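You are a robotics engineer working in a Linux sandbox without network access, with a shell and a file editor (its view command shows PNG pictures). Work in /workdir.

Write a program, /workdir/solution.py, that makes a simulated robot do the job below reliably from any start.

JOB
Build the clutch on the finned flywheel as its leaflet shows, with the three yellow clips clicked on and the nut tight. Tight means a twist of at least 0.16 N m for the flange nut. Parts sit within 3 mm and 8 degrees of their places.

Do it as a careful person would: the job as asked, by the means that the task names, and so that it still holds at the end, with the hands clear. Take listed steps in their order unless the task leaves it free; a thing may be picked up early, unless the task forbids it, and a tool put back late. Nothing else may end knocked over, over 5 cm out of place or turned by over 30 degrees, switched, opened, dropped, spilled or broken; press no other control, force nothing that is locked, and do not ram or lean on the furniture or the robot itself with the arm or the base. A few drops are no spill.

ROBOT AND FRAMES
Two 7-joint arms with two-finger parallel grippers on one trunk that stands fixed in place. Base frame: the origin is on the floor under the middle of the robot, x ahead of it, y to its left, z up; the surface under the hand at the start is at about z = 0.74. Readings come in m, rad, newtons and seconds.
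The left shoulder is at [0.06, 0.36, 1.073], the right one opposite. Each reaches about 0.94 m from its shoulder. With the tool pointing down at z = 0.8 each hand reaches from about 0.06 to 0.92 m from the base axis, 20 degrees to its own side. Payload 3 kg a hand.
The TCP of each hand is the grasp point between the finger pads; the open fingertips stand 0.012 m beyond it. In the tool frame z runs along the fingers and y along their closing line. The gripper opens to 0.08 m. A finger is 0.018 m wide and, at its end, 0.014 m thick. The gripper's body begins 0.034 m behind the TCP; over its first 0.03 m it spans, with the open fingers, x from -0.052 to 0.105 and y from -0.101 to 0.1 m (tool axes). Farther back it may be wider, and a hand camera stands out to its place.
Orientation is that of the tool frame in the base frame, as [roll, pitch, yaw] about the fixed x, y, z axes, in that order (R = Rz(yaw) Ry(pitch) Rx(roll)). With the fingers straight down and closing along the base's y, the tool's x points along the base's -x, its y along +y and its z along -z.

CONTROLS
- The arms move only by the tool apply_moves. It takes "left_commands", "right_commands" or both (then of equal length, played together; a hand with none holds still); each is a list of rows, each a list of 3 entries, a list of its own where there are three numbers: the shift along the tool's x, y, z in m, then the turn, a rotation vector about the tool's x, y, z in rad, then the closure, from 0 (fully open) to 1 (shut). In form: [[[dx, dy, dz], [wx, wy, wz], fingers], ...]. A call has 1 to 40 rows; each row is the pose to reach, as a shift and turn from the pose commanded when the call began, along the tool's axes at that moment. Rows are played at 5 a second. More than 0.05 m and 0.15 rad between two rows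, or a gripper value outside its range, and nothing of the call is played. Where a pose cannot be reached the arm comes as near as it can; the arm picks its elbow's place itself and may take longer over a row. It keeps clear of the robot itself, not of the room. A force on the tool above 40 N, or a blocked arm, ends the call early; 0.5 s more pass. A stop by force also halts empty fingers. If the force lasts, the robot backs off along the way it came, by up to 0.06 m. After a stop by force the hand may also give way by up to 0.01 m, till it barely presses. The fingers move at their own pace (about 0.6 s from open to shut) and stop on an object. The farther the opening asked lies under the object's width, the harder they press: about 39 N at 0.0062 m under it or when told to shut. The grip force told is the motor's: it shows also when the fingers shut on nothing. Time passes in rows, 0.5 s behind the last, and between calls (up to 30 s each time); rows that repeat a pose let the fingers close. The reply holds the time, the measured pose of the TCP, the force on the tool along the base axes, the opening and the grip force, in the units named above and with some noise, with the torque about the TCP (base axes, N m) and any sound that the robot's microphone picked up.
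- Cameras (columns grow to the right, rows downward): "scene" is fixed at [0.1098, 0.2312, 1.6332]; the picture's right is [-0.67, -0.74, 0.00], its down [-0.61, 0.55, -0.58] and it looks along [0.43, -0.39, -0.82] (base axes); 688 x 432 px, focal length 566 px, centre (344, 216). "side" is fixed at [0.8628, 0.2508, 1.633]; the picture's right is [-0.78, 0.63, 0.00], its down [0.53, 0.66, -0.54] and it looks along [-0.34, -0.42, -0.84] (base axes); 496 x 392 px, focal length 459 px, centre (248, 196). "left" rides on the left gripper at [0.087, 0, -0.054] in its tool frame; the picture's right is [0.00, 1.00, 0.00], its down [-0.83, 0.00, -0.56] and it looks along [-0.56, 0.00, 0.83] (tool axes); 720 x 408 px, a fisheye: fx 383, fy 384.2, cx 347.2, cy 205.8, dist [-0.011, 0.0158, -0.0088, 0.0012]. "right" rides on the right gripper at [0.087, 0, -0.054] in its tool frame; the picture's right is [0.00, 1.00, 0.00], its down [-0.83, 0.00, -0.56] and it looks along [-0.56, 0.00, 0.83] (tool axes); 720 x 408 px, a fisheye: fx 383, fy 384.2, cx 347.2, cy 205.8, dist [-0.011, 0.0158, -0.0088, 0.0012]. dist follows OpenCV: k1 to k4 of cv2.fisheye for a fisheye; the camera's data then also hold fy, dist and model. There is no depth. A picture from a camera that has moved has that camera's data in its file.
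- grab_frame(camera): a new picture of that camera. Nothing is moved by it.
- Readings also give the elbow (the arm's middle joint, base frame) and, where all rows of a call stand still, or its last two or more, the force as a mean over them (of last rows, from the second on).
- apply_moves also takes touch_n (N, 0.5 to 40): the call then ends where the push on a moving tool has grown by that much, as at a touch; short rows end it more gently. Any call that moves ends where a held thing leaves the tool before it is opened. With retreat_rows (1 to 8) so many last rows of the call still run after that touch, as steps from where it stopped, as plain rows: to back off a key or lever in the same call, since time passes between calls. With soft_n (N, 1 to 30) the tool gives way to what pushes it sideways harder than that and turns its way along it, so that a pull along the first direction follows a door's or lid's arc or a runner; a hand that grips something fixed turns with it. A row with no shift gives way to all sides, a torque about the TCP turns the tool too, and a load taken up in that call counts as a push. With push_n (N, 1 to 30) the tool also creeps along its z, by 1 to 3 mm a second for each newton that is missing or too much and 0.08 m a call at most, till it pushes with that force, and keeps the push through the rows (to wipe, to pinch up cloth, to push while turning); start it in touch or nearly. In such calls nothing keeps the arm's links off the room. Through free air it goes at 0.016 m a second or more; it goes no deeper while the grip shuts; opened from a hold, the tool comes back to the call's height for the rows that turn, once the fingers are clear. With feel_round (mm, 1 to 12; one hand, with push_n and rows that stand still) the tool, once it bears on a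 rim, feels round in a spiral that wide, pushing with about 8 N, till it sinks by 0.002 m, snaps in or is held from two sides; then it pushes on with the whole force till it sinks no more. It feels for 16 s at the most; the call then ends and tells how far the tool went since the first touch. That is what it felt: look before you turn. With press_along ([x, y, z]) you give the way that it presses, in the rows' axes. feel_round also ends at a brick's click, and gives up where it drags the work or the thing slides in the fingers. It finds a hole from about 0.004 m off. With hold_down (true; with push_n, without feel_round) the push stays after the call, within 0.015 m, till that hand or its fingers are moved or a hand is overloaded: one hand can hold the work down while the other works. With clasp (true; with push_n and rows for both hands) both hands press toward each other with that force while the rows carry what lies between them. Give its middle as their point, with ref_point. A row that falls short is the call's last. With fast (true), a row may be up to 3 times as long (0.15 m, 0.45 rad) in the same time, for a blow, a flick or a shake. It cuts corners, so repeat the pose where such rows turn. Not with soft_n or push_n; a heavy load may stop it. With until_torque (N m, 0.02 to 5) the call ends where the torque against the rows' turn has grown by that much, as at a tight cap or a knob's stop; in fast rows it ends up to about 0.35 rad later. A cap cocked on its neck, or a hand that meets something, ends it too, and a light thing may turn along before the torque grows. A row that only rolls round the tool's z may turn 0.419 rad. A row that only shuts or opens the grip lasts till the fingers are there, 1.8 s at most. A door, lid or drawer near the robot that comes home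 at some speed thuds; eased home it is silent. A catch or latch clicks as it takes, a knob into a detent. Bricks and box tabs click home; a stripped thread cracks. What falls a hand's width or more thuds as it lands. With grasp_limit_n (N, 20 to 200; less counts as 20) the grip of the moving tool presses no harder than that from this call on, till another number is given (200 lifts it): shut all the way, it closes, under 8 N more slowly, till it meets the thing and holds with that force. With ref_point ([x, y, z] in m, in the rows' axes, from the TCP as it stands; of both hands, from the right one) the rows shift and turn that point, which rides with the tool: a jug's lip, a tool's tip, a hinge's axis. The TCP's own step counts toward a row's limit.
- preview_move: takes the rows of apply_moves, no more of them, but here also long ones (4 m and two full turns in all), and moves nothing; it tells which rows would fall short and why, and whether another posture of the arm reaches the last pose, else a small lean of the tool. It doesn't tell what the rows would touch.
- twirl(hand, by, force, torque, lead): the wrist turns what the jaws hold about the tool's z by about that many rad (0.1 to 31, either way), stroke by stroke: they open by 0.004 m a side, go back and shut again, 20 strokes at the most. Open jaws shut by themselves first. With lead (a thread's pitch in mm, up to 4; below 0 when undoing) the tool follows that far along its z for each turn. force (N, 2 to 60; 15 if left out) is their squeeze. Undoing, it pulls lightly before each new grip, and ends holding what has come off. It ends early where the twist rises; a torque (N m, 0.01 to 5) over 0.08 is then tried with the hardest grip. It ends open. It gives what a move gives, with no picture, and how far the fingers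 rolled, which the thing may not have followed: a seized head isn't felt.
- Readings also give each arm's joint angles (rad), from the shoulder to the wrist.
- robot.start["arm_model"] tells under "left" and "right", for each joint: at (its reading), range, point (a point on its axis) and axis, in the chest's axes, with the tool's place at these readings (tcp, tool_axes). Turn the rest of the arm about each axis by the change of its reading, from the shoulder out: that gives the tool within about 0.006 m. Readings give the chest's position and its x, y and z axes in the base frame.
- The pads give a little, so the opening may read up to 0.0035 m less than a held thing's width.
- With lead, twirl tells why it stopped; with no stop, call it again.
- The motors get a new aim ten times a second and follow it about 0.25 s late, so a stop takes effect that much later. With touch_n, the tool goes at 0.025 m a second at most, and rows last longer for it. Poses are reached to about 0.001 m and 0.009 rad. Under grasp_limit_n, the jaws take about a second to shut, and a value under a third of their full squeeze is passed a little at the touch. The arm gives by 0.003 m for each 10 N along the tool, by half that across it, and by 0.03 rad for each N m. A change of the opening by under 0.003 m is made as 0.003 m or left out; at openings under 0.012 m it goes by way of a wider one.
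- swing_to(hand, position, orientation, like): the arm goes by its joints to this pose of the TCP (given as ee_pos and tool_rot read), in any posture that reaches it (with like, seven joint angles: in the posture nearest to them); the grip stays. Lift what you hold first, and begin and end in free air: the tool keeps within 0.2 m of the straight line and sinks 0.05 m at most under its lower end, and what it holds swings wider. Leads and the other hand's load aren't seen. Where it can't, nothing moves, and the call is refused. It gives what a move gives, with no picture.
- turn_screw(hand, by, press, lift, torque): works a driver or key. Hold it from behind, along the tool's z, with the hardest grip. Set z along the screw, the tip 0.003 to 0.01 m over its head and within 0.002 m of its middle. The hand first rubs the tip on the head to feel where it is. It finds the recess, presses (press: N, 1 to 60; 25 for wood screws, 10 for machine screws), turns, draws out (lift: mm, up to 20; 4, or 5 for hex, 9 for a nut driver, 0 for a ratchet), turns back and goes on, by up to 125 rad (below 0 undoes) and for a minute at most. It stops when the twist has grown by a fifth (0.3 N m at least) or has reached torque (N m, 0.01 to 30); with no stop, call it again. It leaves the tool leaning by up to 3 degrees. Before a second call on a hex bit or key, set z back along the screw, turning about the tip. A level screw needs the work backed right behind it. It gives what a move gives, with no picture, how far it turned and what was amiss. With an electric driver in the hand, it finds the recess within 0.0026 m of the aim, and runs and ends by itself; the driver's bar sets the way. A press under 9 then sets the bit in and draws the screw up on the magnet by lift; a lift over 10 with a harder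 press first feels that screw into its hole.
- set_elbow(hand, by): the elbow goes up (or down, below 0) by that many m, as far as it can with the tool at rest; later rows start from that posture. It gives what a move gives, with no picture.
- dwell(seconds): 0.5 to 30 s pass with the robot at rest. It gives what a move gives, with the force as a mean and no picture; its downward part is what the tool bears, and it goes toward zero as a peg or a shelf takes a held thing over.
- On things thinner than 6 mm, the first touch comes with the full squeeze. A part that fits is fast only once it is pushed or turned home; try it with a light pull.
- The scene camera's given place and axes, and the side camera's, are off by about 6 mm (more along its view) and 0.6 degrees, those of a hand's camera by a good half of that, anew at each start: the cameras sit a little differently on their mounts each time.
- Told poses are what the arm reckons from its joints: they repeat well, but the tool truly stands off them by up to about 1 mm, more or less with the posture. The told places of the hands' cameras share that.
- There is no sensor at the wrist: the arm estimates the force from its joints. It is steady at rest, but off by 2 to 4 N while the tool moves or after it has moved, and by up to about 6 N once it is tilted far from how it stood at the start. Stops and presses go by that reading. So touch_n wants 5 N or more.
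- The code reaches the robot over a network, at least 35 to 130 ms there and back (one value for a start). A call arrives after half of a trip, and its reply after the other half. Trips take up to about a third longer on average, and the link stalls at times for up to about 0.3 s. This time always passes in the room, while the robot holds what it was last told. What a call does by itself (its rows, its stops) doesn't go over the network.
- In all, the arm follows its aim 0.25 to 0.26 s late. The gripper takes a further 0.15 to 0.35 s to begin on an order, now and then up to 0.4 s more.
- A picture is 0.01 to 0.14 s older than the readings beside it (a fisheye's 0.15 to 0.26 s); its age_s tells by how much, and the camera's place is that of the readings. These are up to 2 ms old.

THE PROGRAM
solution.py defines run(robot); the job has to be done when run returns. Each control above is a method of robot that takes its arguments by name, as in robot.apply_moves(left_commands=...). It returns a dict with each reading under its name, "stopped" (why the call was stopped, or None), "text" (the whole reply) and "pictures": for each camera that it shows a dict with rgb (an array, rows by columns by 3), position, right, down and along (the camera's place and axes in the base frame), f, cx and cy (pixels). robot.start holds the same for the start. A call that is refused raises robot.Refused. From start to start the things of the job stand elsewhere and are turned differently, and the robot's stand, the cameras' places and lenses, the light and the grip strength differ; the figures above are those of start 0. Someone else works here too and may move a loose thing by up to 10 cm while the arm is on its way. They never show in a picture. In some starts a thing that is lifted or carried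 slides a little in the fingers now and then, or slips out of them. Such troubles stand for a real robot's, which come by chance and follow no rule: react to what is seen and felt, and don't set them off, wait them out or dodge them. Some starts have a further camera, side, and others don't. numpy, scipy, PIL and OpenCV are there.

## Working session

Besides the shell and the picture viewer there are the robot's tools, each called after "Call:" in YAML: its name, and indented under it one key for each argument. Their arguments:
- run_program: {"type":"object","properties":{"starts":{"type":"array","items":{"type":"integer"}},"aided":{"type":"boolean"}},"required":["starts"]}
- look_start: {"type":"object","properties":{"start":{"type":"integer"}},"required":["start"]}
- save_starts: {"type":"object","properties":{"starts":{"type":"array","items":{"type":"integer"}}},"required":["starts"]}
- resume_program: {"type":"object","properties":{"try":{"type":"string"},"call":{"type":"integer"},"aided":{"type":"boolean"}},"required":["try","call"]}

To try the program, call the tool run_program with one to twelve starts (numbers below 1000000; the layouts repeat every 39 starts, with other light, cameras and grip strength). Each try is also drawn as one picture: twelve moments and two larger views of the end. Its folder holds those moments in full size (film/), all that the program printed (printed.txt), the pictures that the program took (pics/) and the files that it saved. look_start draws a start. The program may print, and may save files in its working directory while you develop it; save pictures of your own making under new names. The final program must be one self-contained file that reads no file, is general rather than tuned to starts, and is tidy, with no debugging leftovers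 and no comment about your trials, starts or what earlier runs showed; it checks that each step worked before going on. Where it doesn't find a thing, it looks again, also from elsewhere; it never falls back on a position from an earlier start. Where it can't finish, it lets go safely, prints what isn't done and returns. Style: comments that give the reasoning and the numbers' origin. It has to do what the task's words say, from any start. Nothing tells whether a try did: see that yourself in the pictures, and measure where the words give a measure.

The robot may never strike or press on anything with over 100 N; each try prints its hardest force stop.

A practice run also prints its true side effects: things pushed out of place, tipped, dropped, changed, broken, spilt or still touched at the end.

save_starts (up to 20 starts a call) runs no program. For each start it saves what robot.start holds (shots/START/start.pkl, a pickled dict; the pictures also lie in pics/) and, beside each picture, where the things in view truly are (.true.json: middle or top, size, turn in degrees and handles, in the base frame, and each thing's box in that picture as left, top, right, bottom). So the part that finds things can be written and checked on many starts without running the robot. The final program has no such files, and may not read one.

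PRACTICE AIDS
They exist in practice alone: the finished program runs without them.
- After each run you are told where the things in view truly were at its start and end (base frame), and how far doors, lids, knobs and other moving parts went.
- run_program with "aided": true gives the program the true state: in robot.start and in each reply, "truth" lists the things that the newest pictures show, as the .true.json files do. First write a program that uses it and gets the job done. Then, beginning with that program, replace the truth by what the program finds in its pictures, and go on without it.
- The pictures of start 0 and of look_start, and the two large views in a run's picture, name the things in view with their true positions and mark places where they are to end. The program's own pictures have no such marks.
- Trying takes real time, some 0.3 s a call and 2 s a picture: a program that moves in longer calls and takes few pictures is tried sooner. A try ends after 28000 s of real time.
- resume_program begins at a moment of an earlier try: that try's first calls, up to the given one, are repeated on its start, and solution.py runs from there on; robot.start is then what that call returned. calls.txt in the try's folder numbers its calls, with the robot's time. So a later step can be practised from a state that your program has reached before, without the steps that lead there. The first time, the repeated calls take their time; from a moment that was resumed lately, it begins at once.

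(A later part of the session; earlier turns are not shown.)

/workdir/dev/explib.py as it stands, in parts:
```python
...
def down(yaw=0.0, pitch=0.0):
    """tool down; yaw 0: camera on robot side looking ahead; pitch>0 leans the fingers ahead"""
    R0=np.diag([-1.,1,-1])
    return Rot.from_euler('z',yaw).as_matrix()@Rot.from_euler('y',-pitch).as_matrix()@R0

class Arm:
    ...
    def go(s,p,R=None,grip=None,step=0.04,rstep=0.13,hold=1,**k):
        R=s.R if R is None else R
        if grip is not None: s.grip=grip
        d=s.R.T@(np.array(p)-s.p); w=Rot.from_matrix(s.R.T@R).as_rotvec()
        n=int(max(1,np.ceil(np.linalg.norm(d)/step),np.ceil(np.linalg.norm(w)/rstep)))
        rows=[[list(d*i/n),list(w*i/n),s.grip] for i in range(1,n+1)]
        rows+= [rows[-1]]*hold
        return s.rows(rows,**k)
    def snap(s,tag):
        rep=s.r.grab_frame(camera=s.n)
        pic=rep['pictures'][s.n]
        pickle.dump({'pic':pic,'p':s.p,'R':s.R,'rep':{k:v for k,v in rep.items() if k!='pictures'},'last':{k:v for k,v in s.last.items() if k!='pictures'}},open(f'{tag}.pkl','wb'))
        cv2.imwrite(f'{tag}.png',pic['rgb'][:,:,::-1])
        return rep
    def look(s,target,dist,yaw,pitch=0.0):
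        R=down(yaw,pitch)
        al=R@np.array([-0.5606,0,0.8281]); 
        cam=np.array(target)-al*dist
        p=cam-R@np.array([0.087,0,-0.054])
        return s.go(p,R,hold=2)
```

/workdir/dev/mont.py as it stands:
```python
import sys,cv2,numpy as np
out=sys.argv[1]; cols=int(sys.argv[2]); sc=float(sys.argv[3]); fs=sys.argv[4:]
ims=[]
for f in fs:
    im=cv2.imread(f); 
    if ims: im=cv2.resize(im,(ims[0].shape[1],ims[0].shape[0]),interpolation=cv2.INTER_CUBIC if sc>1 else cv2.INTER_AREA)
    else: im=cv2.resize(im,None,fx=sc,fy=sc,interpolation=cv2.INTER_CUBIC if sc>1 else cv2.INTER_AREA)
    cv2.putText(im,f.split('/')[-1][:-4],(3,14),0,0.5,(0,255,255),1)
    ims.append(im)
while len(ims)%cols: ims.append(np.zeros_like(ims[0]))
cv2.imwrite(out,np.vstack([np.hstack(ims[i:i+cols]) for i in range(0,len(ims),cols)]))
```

View /workdir/tmp/m.png

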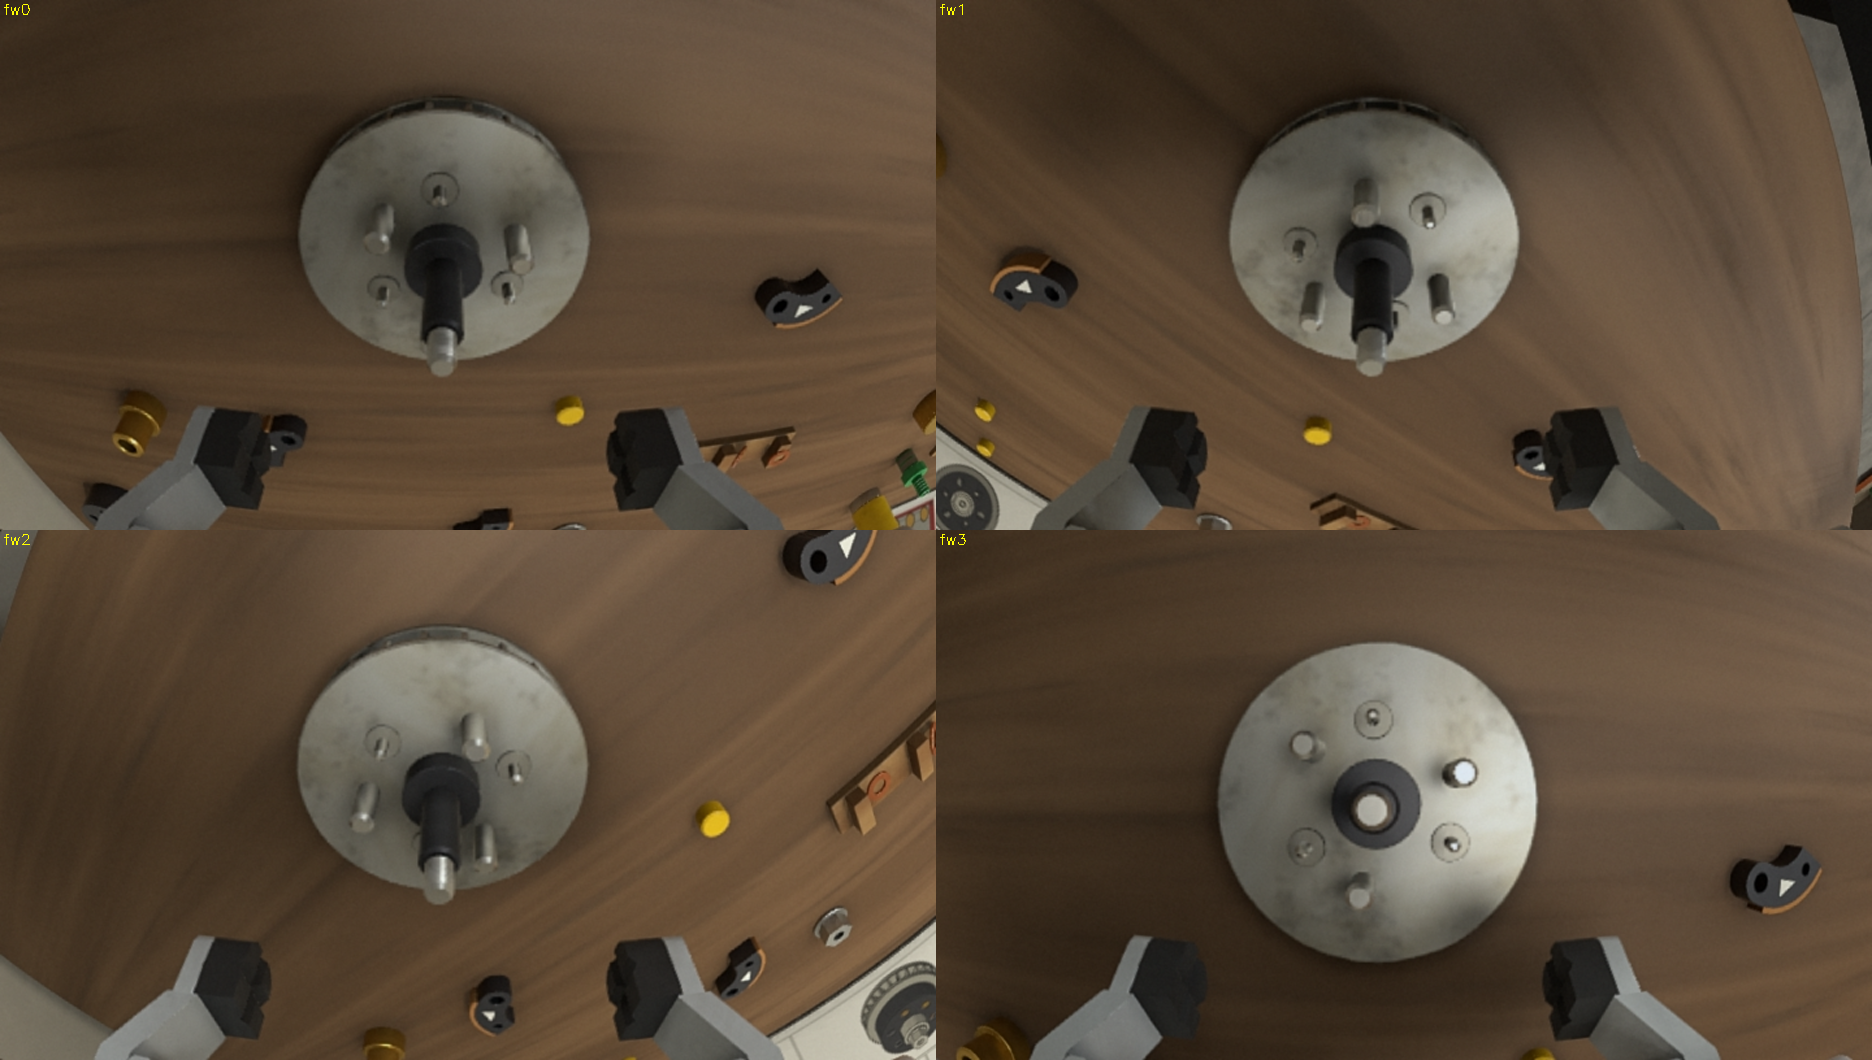

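View /workdir/tmp/m2.png

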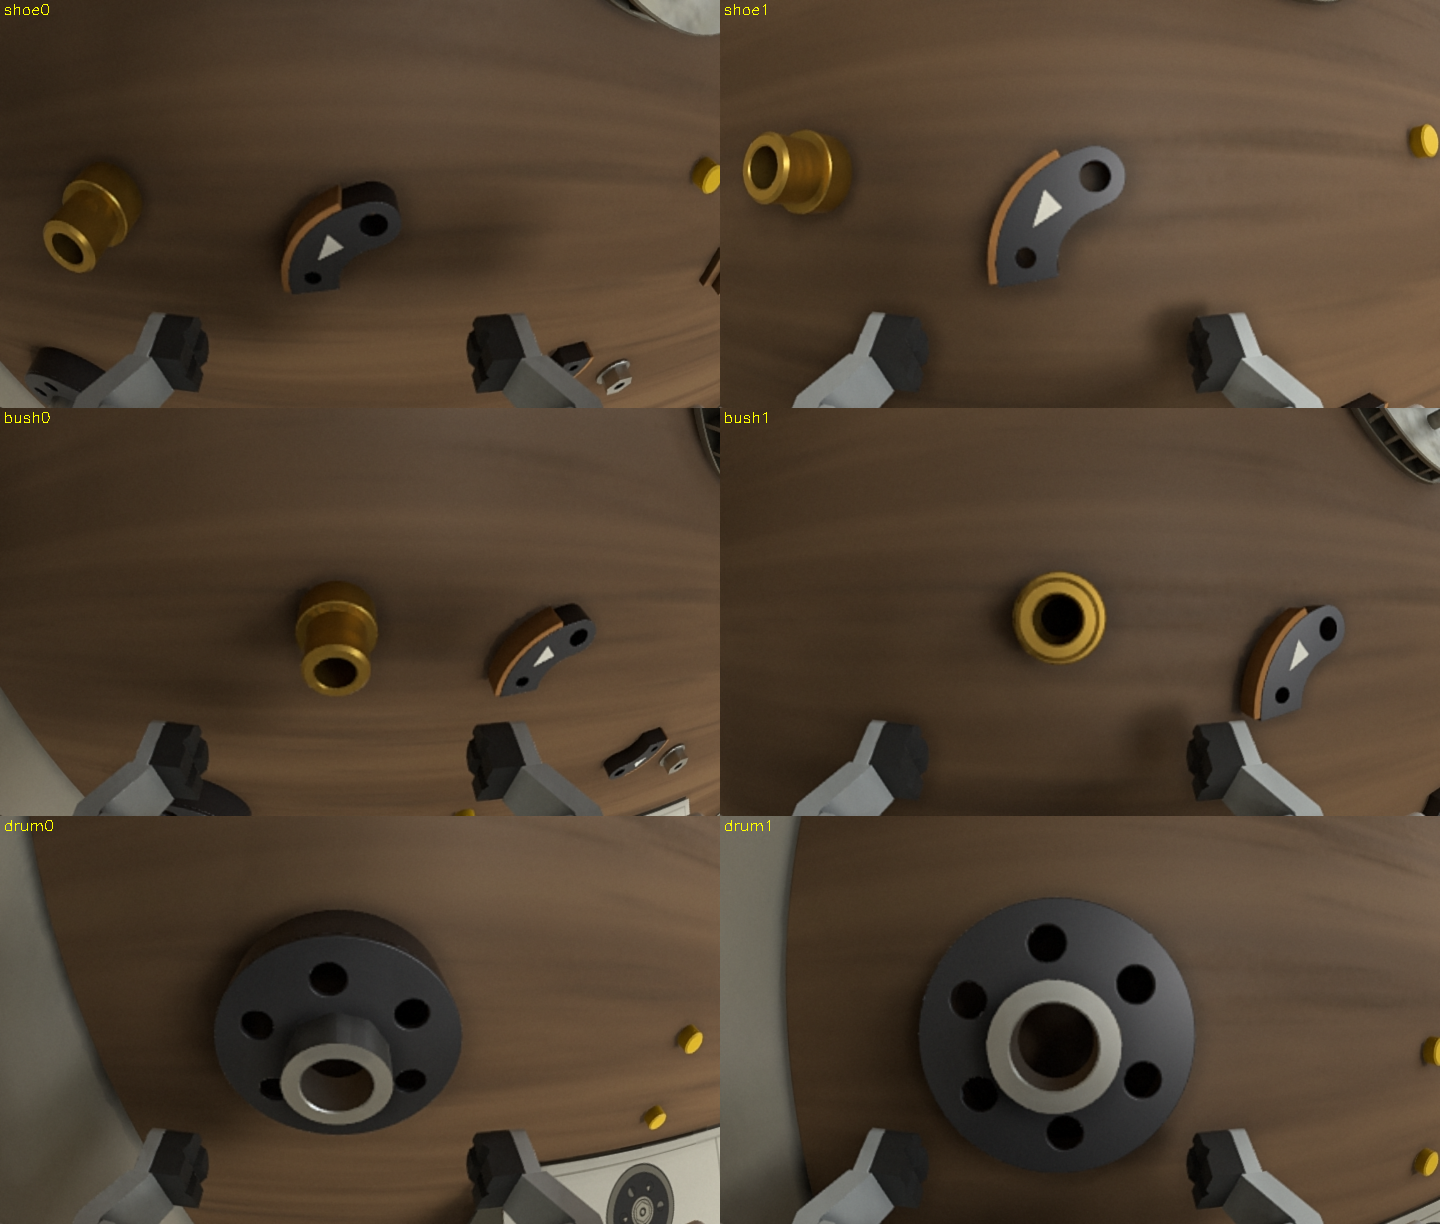

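View /workdir/tmp/m3.png

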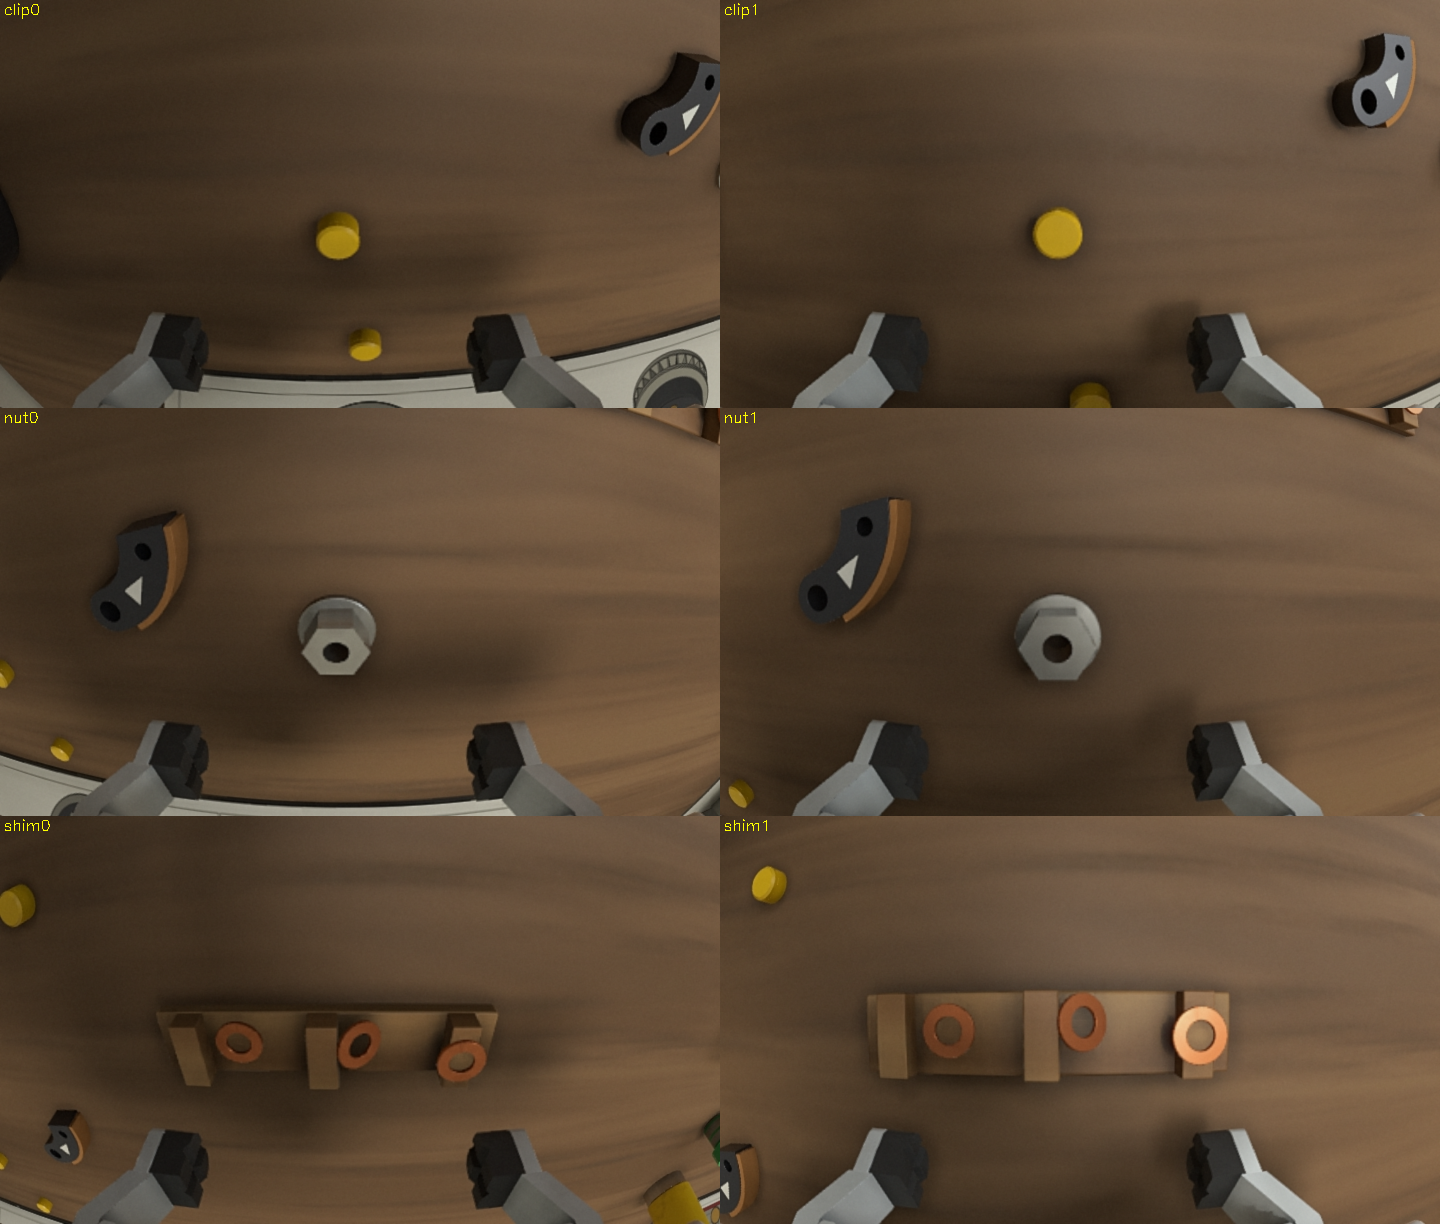

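```bash
cd /workdir; cat > tmp/reach.py <<'E'
import json,glob,pickle,numpy as np,cv2
for s in range(39):
    th={}
    for f in glob.glob(f'shots/{s}/pics/*.true.json'):
        for t in json.load(open(f))['things']:
            th[(t['name'],tuple(t['centre']))]=t
    line=f'{s:2d} '
    P=[]
    for k in sorted(th):
        t=th[k]; c=np.array(t['centre'][:2])
        if t['name'] in('valve cap','inlet strainer','air chamber'): continue
        P.append((t['name'],c,t['size'][1]/2))
        r=np.linalg.norm(c-[0.06,-0.36]); l=np.linalg.norm(c-[0.06,0.36])
        if t['name']=='finned flywheel': line=line[:3]+f"FW r{r:.2f} l{l:.2f} "+line[3:]
        elif r>0.77: line+=f" {t['name'].split()[-1]}({c[0]:.2f},{c[1]:.2f}) r{r:.2f} l{l:.2f};"
    g=min((np.linalg.norm(a[1]-b[1])-a[2]-b[2],a[0][-4:],b[0][-4:]) for i,a in enumerate(P) for b in P[:i] if not(a[0]==b[0]=='copper shim'))
    print(line,'gap %.3f %s %s'%g)
ims=[]
for s in range(9,39):
    d=pickle.load(open(f'shots/{s}/start.pkl','rb'))
    im=cv2.resize(d['pictures']['right']['rgb'][:,:,::-1],(360,204),interpolation=cv2.INTER_AREA).copy()
    cv2.putText(im,str(s),(5,25),0,0.7,(0,255,255),2)
    ims.append(im)
cv2.imwrite('tmp/m.png',np.vstack([np.hstack(ims[r*5:r*5+5]) for r in range(6)]))
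E
python3 tmp/reach.py
```

```text
 0 FW r0.43 l0.62  gap 0.036  nut shoe
 1 FW r0.65 l0.75  bush(0.72,0.05) r0.78 l0.73; shoe(0.66,0.14) r0.78 l0.64; shoe(0.75,0.22) r0.90 l0.70; gap 0.050 shim shoe
 2 FW r0.45 l0.66  clip(0.78,-0.02) r0.79 l0.81; gap 0.046 clip shim
 3 FW r0.62 l0.76  shoe(0.74,0.04) r0.79 l0.75; gap 0.026 clip heel
 4 FW r0.61 l0.75  gap 0.030 clip heel
 5 FW r0.60 l0.74  shoe(0.77,0.19) r0.90 l0.73; gap 0.041  nut bush
 6 FW r0.61 l0.75  shoe(0.75,0.07) r0.81 l0.74; gap 0.030 shoe shoe
 7 FW r0.62 l0.75  gap 0.010 shim shoe
 8 FW r0.55 l0.74  gap 0.041 shoe bush
 9 FW r0.81 l0.81  shoe(0.71,0.20) r0.86 l0.67; gap 0.033 clip  nut
10 FW r0.59 l0.85  gap 0.025 clip drum
11 FW r0.67 l0.88  shoe(0.76,-0.03) r0.78 l0.80; gap 0.028 shoe bush
12 FW r0.65 l0.80  shoe(0.80,0.14) r0.89 l0.77; clip(0.79,-0.01) r0.81 l0.82; clip(0.83,-0.17) r0.79 l0.93; gap 0.039 shoe shoe
13 FW r0.43 l0.79  bush(0.76,0.09) r0.84 l0.75; shoe(0.75,0.20) r0.88 l0.71; shoe(0.82,0.03) r0.85 l0.83; clip(0.84,-0.15) r0.81 l0.94; gap 0.032 shim shoe
14 FW r0.50 l0.79  clip(0.85,-0.43) r0.79 l1.12; gap 0.036 shoe shoe
15 FW r0.49 l0.59  shoe(0.72,0.14) r0.83 l0.69; gap 0.043 heel drum
16 FW r0.62 l0.73  drum(0.87,-0.41) r0.81 l1.12; shim(0.69,0.09) r0.78 l0.69; clip(0.84,-0.09) r0.83 l0.90; gap 0.031 heel shoe
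17 FW r0.56 l0.73  bush(0.75,0.10) r0.83 l0.74; gap 0.031 clip  nut
18 FW r0.58 l0.67  shoe(0.86,0.09) r0.92 l0.85; shoe(0.87,-0.16) r0.83 l0.96; shim(0.69,0.09) r0.78 l0.69; gap 0.049 clip  nut
19 FW r0.87 l0.72  gap 0.037  nut shoe
20 FW r0.77 l0.76  gap 0.049 clip drum
21 FW r0.70 l0.85  bush(0.76,-0.03) r0.77 l0.80; shoe(0.65,0.18) r0.80 l0.62; nut(0.90,-0.38) r0.84 l1.11; gap 0.045 shoe shoe
22 FW r0.75 l0.81  shoe(0.66,0.14) r0.78 l0.64; gap 0.022 clip bush
23 FW r0.52 l0.75  shoe(0.84,0.09) r0.91 l0.83; gap 0.029 clip clip
24 FW r0.67 l0.85  bush(0.87,-0.12) r0.85 l0.94; shim(0.69,0.09) r0.78 l0.69; clip(0.86,-0.23) r0.81 l0.99; gap 0.037 shim shoe
25 FW r0.52 l0.83  shoe(0.73,0.04) r0.78 l0.74; gap 0.042 clip clip
26 FW r0.71 l0.85  shoe(0.71,0.19) r0.85 l0.67; gap 0.023 shim shoe
27 FW r0.63 l0.81  bush(0.86,-0.14) r0.83 l0.95; shoe(0.80,0.06) r0.85 l0.80; clip(0.84,-0.19) r0.80 l0.95; gap 0.031  nut shoe
28 FW r0.63 l0.75  shoe(0.80,0.04) r0.84 l0.80; nut(0.82,-0.05) r0.83 l0.86; gap 0.039 clip bush
29 FW r0.63 l0.78  gap 0.045 heel shoe
30 FW r0.66 l0.80  shoe(0.65,0.18) r0.80 l0.61; gap 0.026 clip shoe
31 FW r0.53 l0.68  shoe(0.73,0.04) r0.78 l0.74; gap 0.040  nut bush
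32 FW r0.64 l0.77  shoe(0.69,0.20) r0.84 l0.65; shoe(0.72,0.07) r0.78 l0.72; gap 0.022 clip bush
33 FW r0.47 l0.60  nut(0.77,-0.01) r0.79 l0.80; gap 0.038 shim shoe
34 FW r0.55 l0.58  shoe(0.70,0.09) r0.79 l0.70; shoe(0.82,0.17) r0.92 l0.78; clip(0.78,-0.06) r0.78 l0.83; gap 0.035 shoe bush
35 FW r0.59 l0.85  bush(0.87,-0.19) r0.83 l0.98; drum(0.85,-0.50) r0.80 l1.16; shim(0.74,0.04) r0.79 l0.76; nut(0.89,-0.11) r0.87 l0.96; gap 0.034 clip shoe
36 FW r0.62 l0.76  shoe(0.71,0.15) r0.83 l0.69; shoe(0.79,-0.02) r0.81 l0.83; nut(0.85,-0.34) r0.79 l1.05; clip(0.88,-0.27) r0.82 l1.03; gap 0.038 shim shoe
37 FW r0.50 l0.53  shoe(0.77,0.10) r0.84 l0.76; gap 0.037 shoe shoe
38 FW r0.50 l0.58  shoe(0.64,0.22) r0.81 l0.59; gap 0.047 clip  nut
```

View /workdir/tmp/m.png

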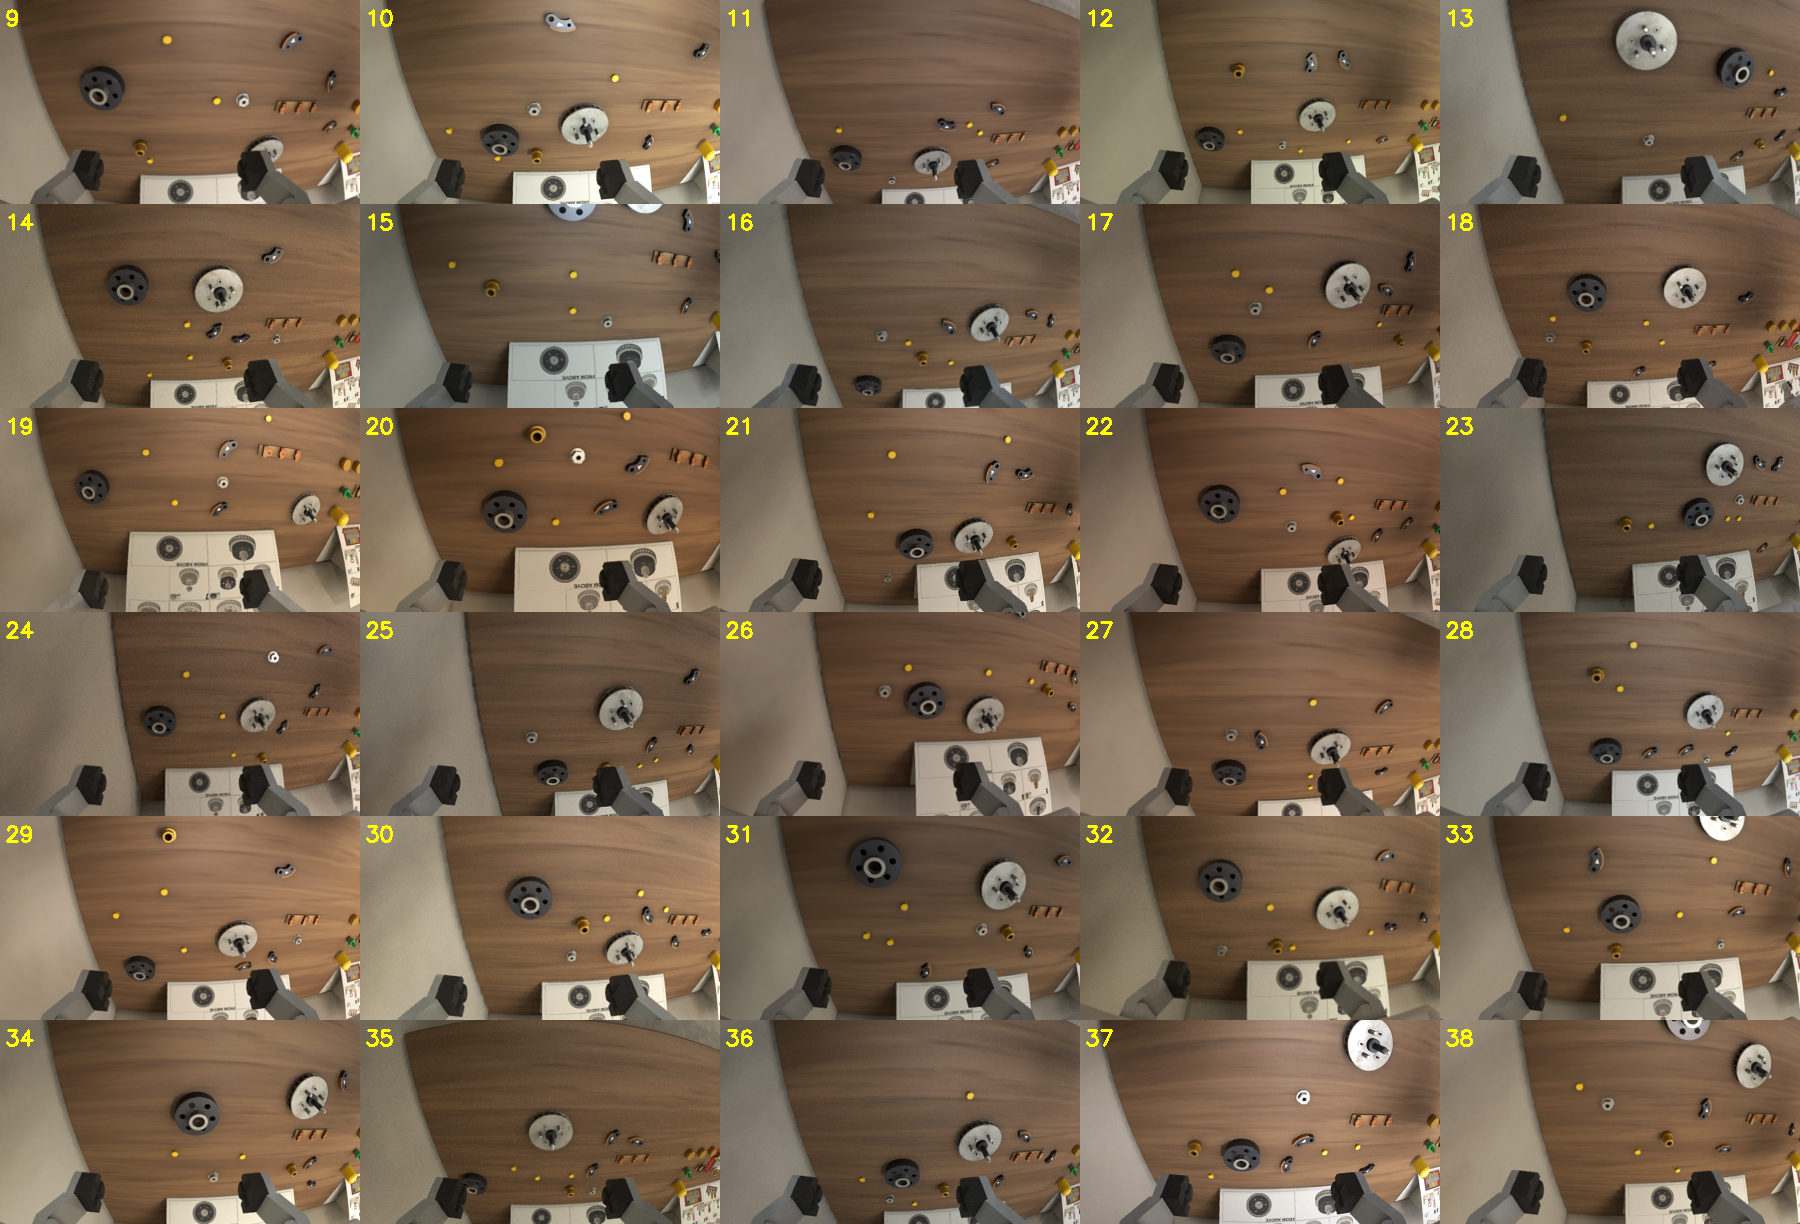

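```bash
cd /workdir; cat dev/explib.py > solution.py; cat >> solution.py <<'E'

def run(robot):
    L=Arm(robot,'left'); A=Arm(robot,'right')
    L.go([0.40,0.45,1.08])
    A.go([0.5,-0.2,0.95],down())
    fw=[0.431,-0.136,0.772]
    i=0
    for yaw,pitch,d in [(-1.2,0,0.14),(-0.6,0,0.14),(0,0,0.14),(0.6,0,0.14),(1.2,0,0.14),(1.8,0,.14),(2.4,0,.14),(3.0,0,.14),(2.4,-0.5,.14),(1.2,-0.5,0.14),(0,-0.5,0.14),(0,0.4,0.17),(0.7,0.4,0.17),(0.7,0.62,0.18),(0.2,0.62,0.18)]:
        A.look(fw,d,yaw,pitch); A.go(A.p,A.R,hold=1) ; A.snap('fw%02d'%i); i+=1
    A.go([0.5,-0.2,0.95],down())
    for n,t in (('shoe',[0.563,-0.233,0.746]),('bush',[0.549,-0.318,0.756]),('drum',[0.708,-0.422,0.76]),('clip',[0.72,-0.232,0.744]),('nut',[0.691,-0.046,0.747]),('shim',[0.594,0.045,0.75])):
        A.go([t[0],t[1],0.87],down())
        for k,yaw in enumerate((0,1.3,-1.0) if n not in('clip','nut') else (0,0.7,-0.7)):
            A.go([t[0],t[1],t[2]+(0.04 if n not in ('drum','bush') else 0.05)],down(yaw),hold=3); A.snap(n+str(k))
        A.go([t[0],t[1],0.87],down())
    # the left hand as the right camera sees it
    A.go([0.45,-0.25,1.0],down(np.pi/2,0.9))
    L.go([0.45,0.03,0.93],down(0))
    A.go(A.p,hold=2); A.snap('hand0')
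    L.go([0.45,0.03,0.93],down(-np.pi/2))
    A.go(A.p,hold=2); A.snap('hand1')
    L.go([0.45,0.03,0.93],down(np.pi/2),grip=0.75,hold=4)
    A.go(A.p,hold=2); A.snap('hand2')
    L.go([0.45,0.25,1.05],down(0),grip=0)
    A.go([0.6,-0.3,0.9],down())
    rep=robot.preview_move(right_commands=[[[-0.27,0,0.13],[0,0,0],0]])
    print(rep['text'])
    rep=robot.preview_move(right_commands=[[[-0.25,0,0.13],[0,0,0],0]])
    print(rep['text'], rep.keys())
E
```

```text
(no output)
```

Call:
run_program:
  starts: [0]

```text
start 0: the program ran to its end; ended at 140 s after 110 calls; force stops 2, the hardest at 54 N; side effects: pressed on wallx- with the arm or base; picture: runs/005_start0/film.png
truly, at the start (base frame, m): finned flywheel middle [0.431, -0.136, 0.776], turned -100.0 degrees; copper shim middle [0.595, 0.086, 0.756], turned -90.0 degrees; clutch shoe middle [0.563, -0.233, 0.746], turned -167.0 degrees; copper shim middle [0.591, 0.052, 0.751], turned -98.0 degrees; clutch shoe middle [0.666, -0.113, 0.746], turned 10.0 degrees; copper shim middle [0.594, 0.01, 0.747], turned -93.0 degrees; clutch shoe middle [0.465, 0.036, 0.746], turned -29.0 degrees; bronze bush middle [0.549, -0.318, 0.756], turned -179.0 degrees; clutch drum middle [0.708, -0.422, 0.76], turned -175.0 degrees; pivot clip middle [0.72, -0.232, 0.744], turned 33.0 degrees; pivot clip middle [0.783, -0.221, 0.744], turned 154.0 degrees; pivot clip middle [0.535, -0.074, 0.744], turned 118.0 degrees; flange nut middle [0.691, -0.046, 0.747], turned 120.0 degrees; valve cap middle [0.595, 0.281, 0.751], turned -90.0 degrees; valve cap middle [0.595, 0.353, 0.751], turned -90.0 degrees; inlet strainer middle [0.68, 0.32, 0.766], turned -90.0 degrees
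truly, at the end (base frame, m): finned flywheel middle [0.431, -0.136, 0.776], turned -100.0 degrees; copper shim middle [0.595, 0.086, 0.756], turned -90.0 degrees; clutch shoe middle [0.563, -0.233, 0.746], turned -167.0 degrees; copper shim middle [0.591, 0.052, 0.751], turned -98.0 degrees; clutch shoe middle [0.666, -0.113, 0.746], turned 10.0 degrees; copper shim middle [0.594, 0.01, 0.747], turned -93.0 degrees; clutch shoe middle [0.465, 0.036, 0.746], turned -29.0 degrees; bronze bush middle [0.549, -0.318, 0.756], turned -179.0 degrees; clutch drum middle [0.708, -0.422, 0.76], turned -175.0 degrees; pivot clip middle [0.72, -0.232, 0.744], turned 33.0 degrees; pivot clip middle [0.783, -0.221, 0.744], turned 154.0 degrees; pivot clip middle [0.535, -0.074, 0.744], turned 118.0 degrees; flange nut middle [0.691, -0.046, 0.747], turned 120.0 degrees; valve cap middle [0.595, 0.281, 0.751], turned -90.0 degrees; valve cap middle [0.595, 0.353, 0.751], turned -90.0 degrees; clutch leaflet middle [0.911, -0.118, 0.873], turned -90.0 degrees
right hand would fall short: row 1 (row 1: the arm is stretched; short by 0.012 m and 0.0 rad; no clear posture reaches the last pose from here; it does with the tool turned by [0.0, -0.524, 0.0] rad about the base axes)
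every row is in reach dict_keys(['stopped', 'text', 'every row is in reach', 'pictures'])
```

```bash
cd /workdir; r=runs/005_start0; grep -v 'grab_frame$' $r/calls.txt | grep -v 'apply_moves$'; python3 - <<'E'
import pickle,glob
for f in sorted(glob.glob('runs/005_start0/fw*.pkl'))+sorted(glob.glob('runs/005_start0/hand*.pkl')):
    d=pickle.load(open(f,'rb'))['last']
    print(f[-9:],d['right_ee_pos'],d['right_elbow'],d['right_joint angles'],d['right_contact_force'],d['stopped'])
E
python3 dev/mont.py tmp/m.png 3 0.85 $r/fw{00,05,07,09,11,12,13,14}.png $r/hand{0,1,2}.png $r/film/04*.png
```

```text
109 139.5 s preview_move
110 139.6 s preview_move
/fw00.pkl [0.4343, -0.1438, 0.8336] [0.1809, -0.3051, 1.3709] [0.3, 0.166, 0.204, 2.621, -0.108, 0.36, 1.798] [1.2, 0.2, 0.0] None
/fw01.pkl [0.4381, -0.1415, 0.8343] [0.186, -0.3089, 1.3701] [0.213, 0.178, 0.286, 2.606, -0.133, 0.37, 1.22] [0.5, 0.1, -0.9] None
/fw02.pkl [0.4397, -0.1359, 0.8339] [0.1908, -0.3129, 1.3679] [0.133, 0.194, 0.367, 2.588, -0.185, 0.382, 0.667] [-0.5, -0.8, -1.1] None
/fw03.pkl [0.4378, -0.1316, 0.8337] [0.1949, -0.3171, 1.3671] [0.052, 0.204, 0.449, 2.59, -0.251, 0.374, 0.129] [-0.1, -0.7, -0.3] None
/fw04.pkl [0.4338, -0.1281, 0.8336] [0.1981, -0.323, 1.367] [-0.049, 0.215, 0.552, 2.587, -0.293, 0.391, -0.438] [-0.3, 0.1, 0.7] None
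/fw05.pkl [0.429, -0.127, 0.8342] [0.199, -0.3309, 1.367] [-0.154, 0.22, 0.653, 2.599, -0.353, 0.387, -0.984] [0.2, -0.3, 0.5] None
/fw06.pkl [0.4252, -0.1307, 0.834] [0.2041, -0.3448, 1.3661] [-0.312, 0.243, 0.789, 2.608, -0.457, 0.396, -1.513] [0.1, 0.8, 0.6] None
/fw07.pkl [0.4227, -0.1343, 0.8342] [0.2081, -0.3581, 1.3639] [-0.438, 0.269, 0.899, 2.609, -0.545, 0.421, -2.049] [0.5, 0.0, 0.8] None
/fw08.pkl [0.4036, -0.1111, 0.8219] [0.1988, -0.2969, 1.3619] [0.129, 0.253, 0.571, 2.553, -1.211, 0.684, -0.634] [1.0, 0.7, 1.2] None
/fw09.pkl [0.4441, -0.1016, 0.8218] [0.2589, -0.2869, 1.321] [0.159, 0.475, 0.517, 2.168, -0.532, 1.091, -0.143] [1.0, -0.4, 0.5] None
/fw10.pkl [0.4683, -0.1361, 0.8225] [0.2687, -0.3279, 1.322] [-0.017, 0.464, 0.45, 2.171, 0.014, 1.002, 0.429] [1.0, 0.2, -0.4] None
/fw11.pkl [0.3896, -0.1361, 0.8488] [0.1521, -0.3149, 1.3828] [0.389, 0.065, 0.082, 2.714, -1.552, 0.183, 1.988] [0.2, -1.4, 0.6] None
/fw12.pkl [0.3996, -0.1628, 0.8492] [0.2, -0.348, 1.368] [-0.218, 0.206, 0.529, 2.524, -2.496, -0.089, 2.091] [-0.3, -0.4, -0.8] None
/fw13.pkl [0.3823, -0.1604, 0.8421] [0.209, -0.4319, 1.3549] [-0.939, 0.387, 1.215, 2.669, -2.613, 0.187, 2.039] [0.5, -0.6, -0.6] None
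/fw14.pkl [0.3771, -0.1561, 0.8418] [0.2021, -0.4399, 1.356] [-1.028, 0.403, 1.337, 2.744, -2.459, 0.346, 2.063] [-0.5, 0.0, -1.2] None
hand0.pkl [0.5141, -0.0888, 0.9389] [0.213, -0.4361, 1.3509] [-0.951, 0.443, 1.358, 2.52, -0.398, 0.201, -0.113] [-0.4, -0.6, -1.1] None
hand1.pkl [0.5141, -0.0888, 0.9389] [0.213, -0.4361, 1.3509] [-0.951, 0.442, 1.358, 2.519, -0.398, 0.201, -0.112] [-0.6, 0.7, -0.9] None
hand2.pkl [0.5275, -0.0961, 0.9384] [0.22, -0.4431, 1.3459] [-0.941, 0.473, 1.332, 2.477, -0.379, 0.253, -0.112] [-0.1, -0.8, 0.0] stopped in row 1 (right hand): the arm was blocked (forearm on something outside); the commanded pose is now the measured one
```

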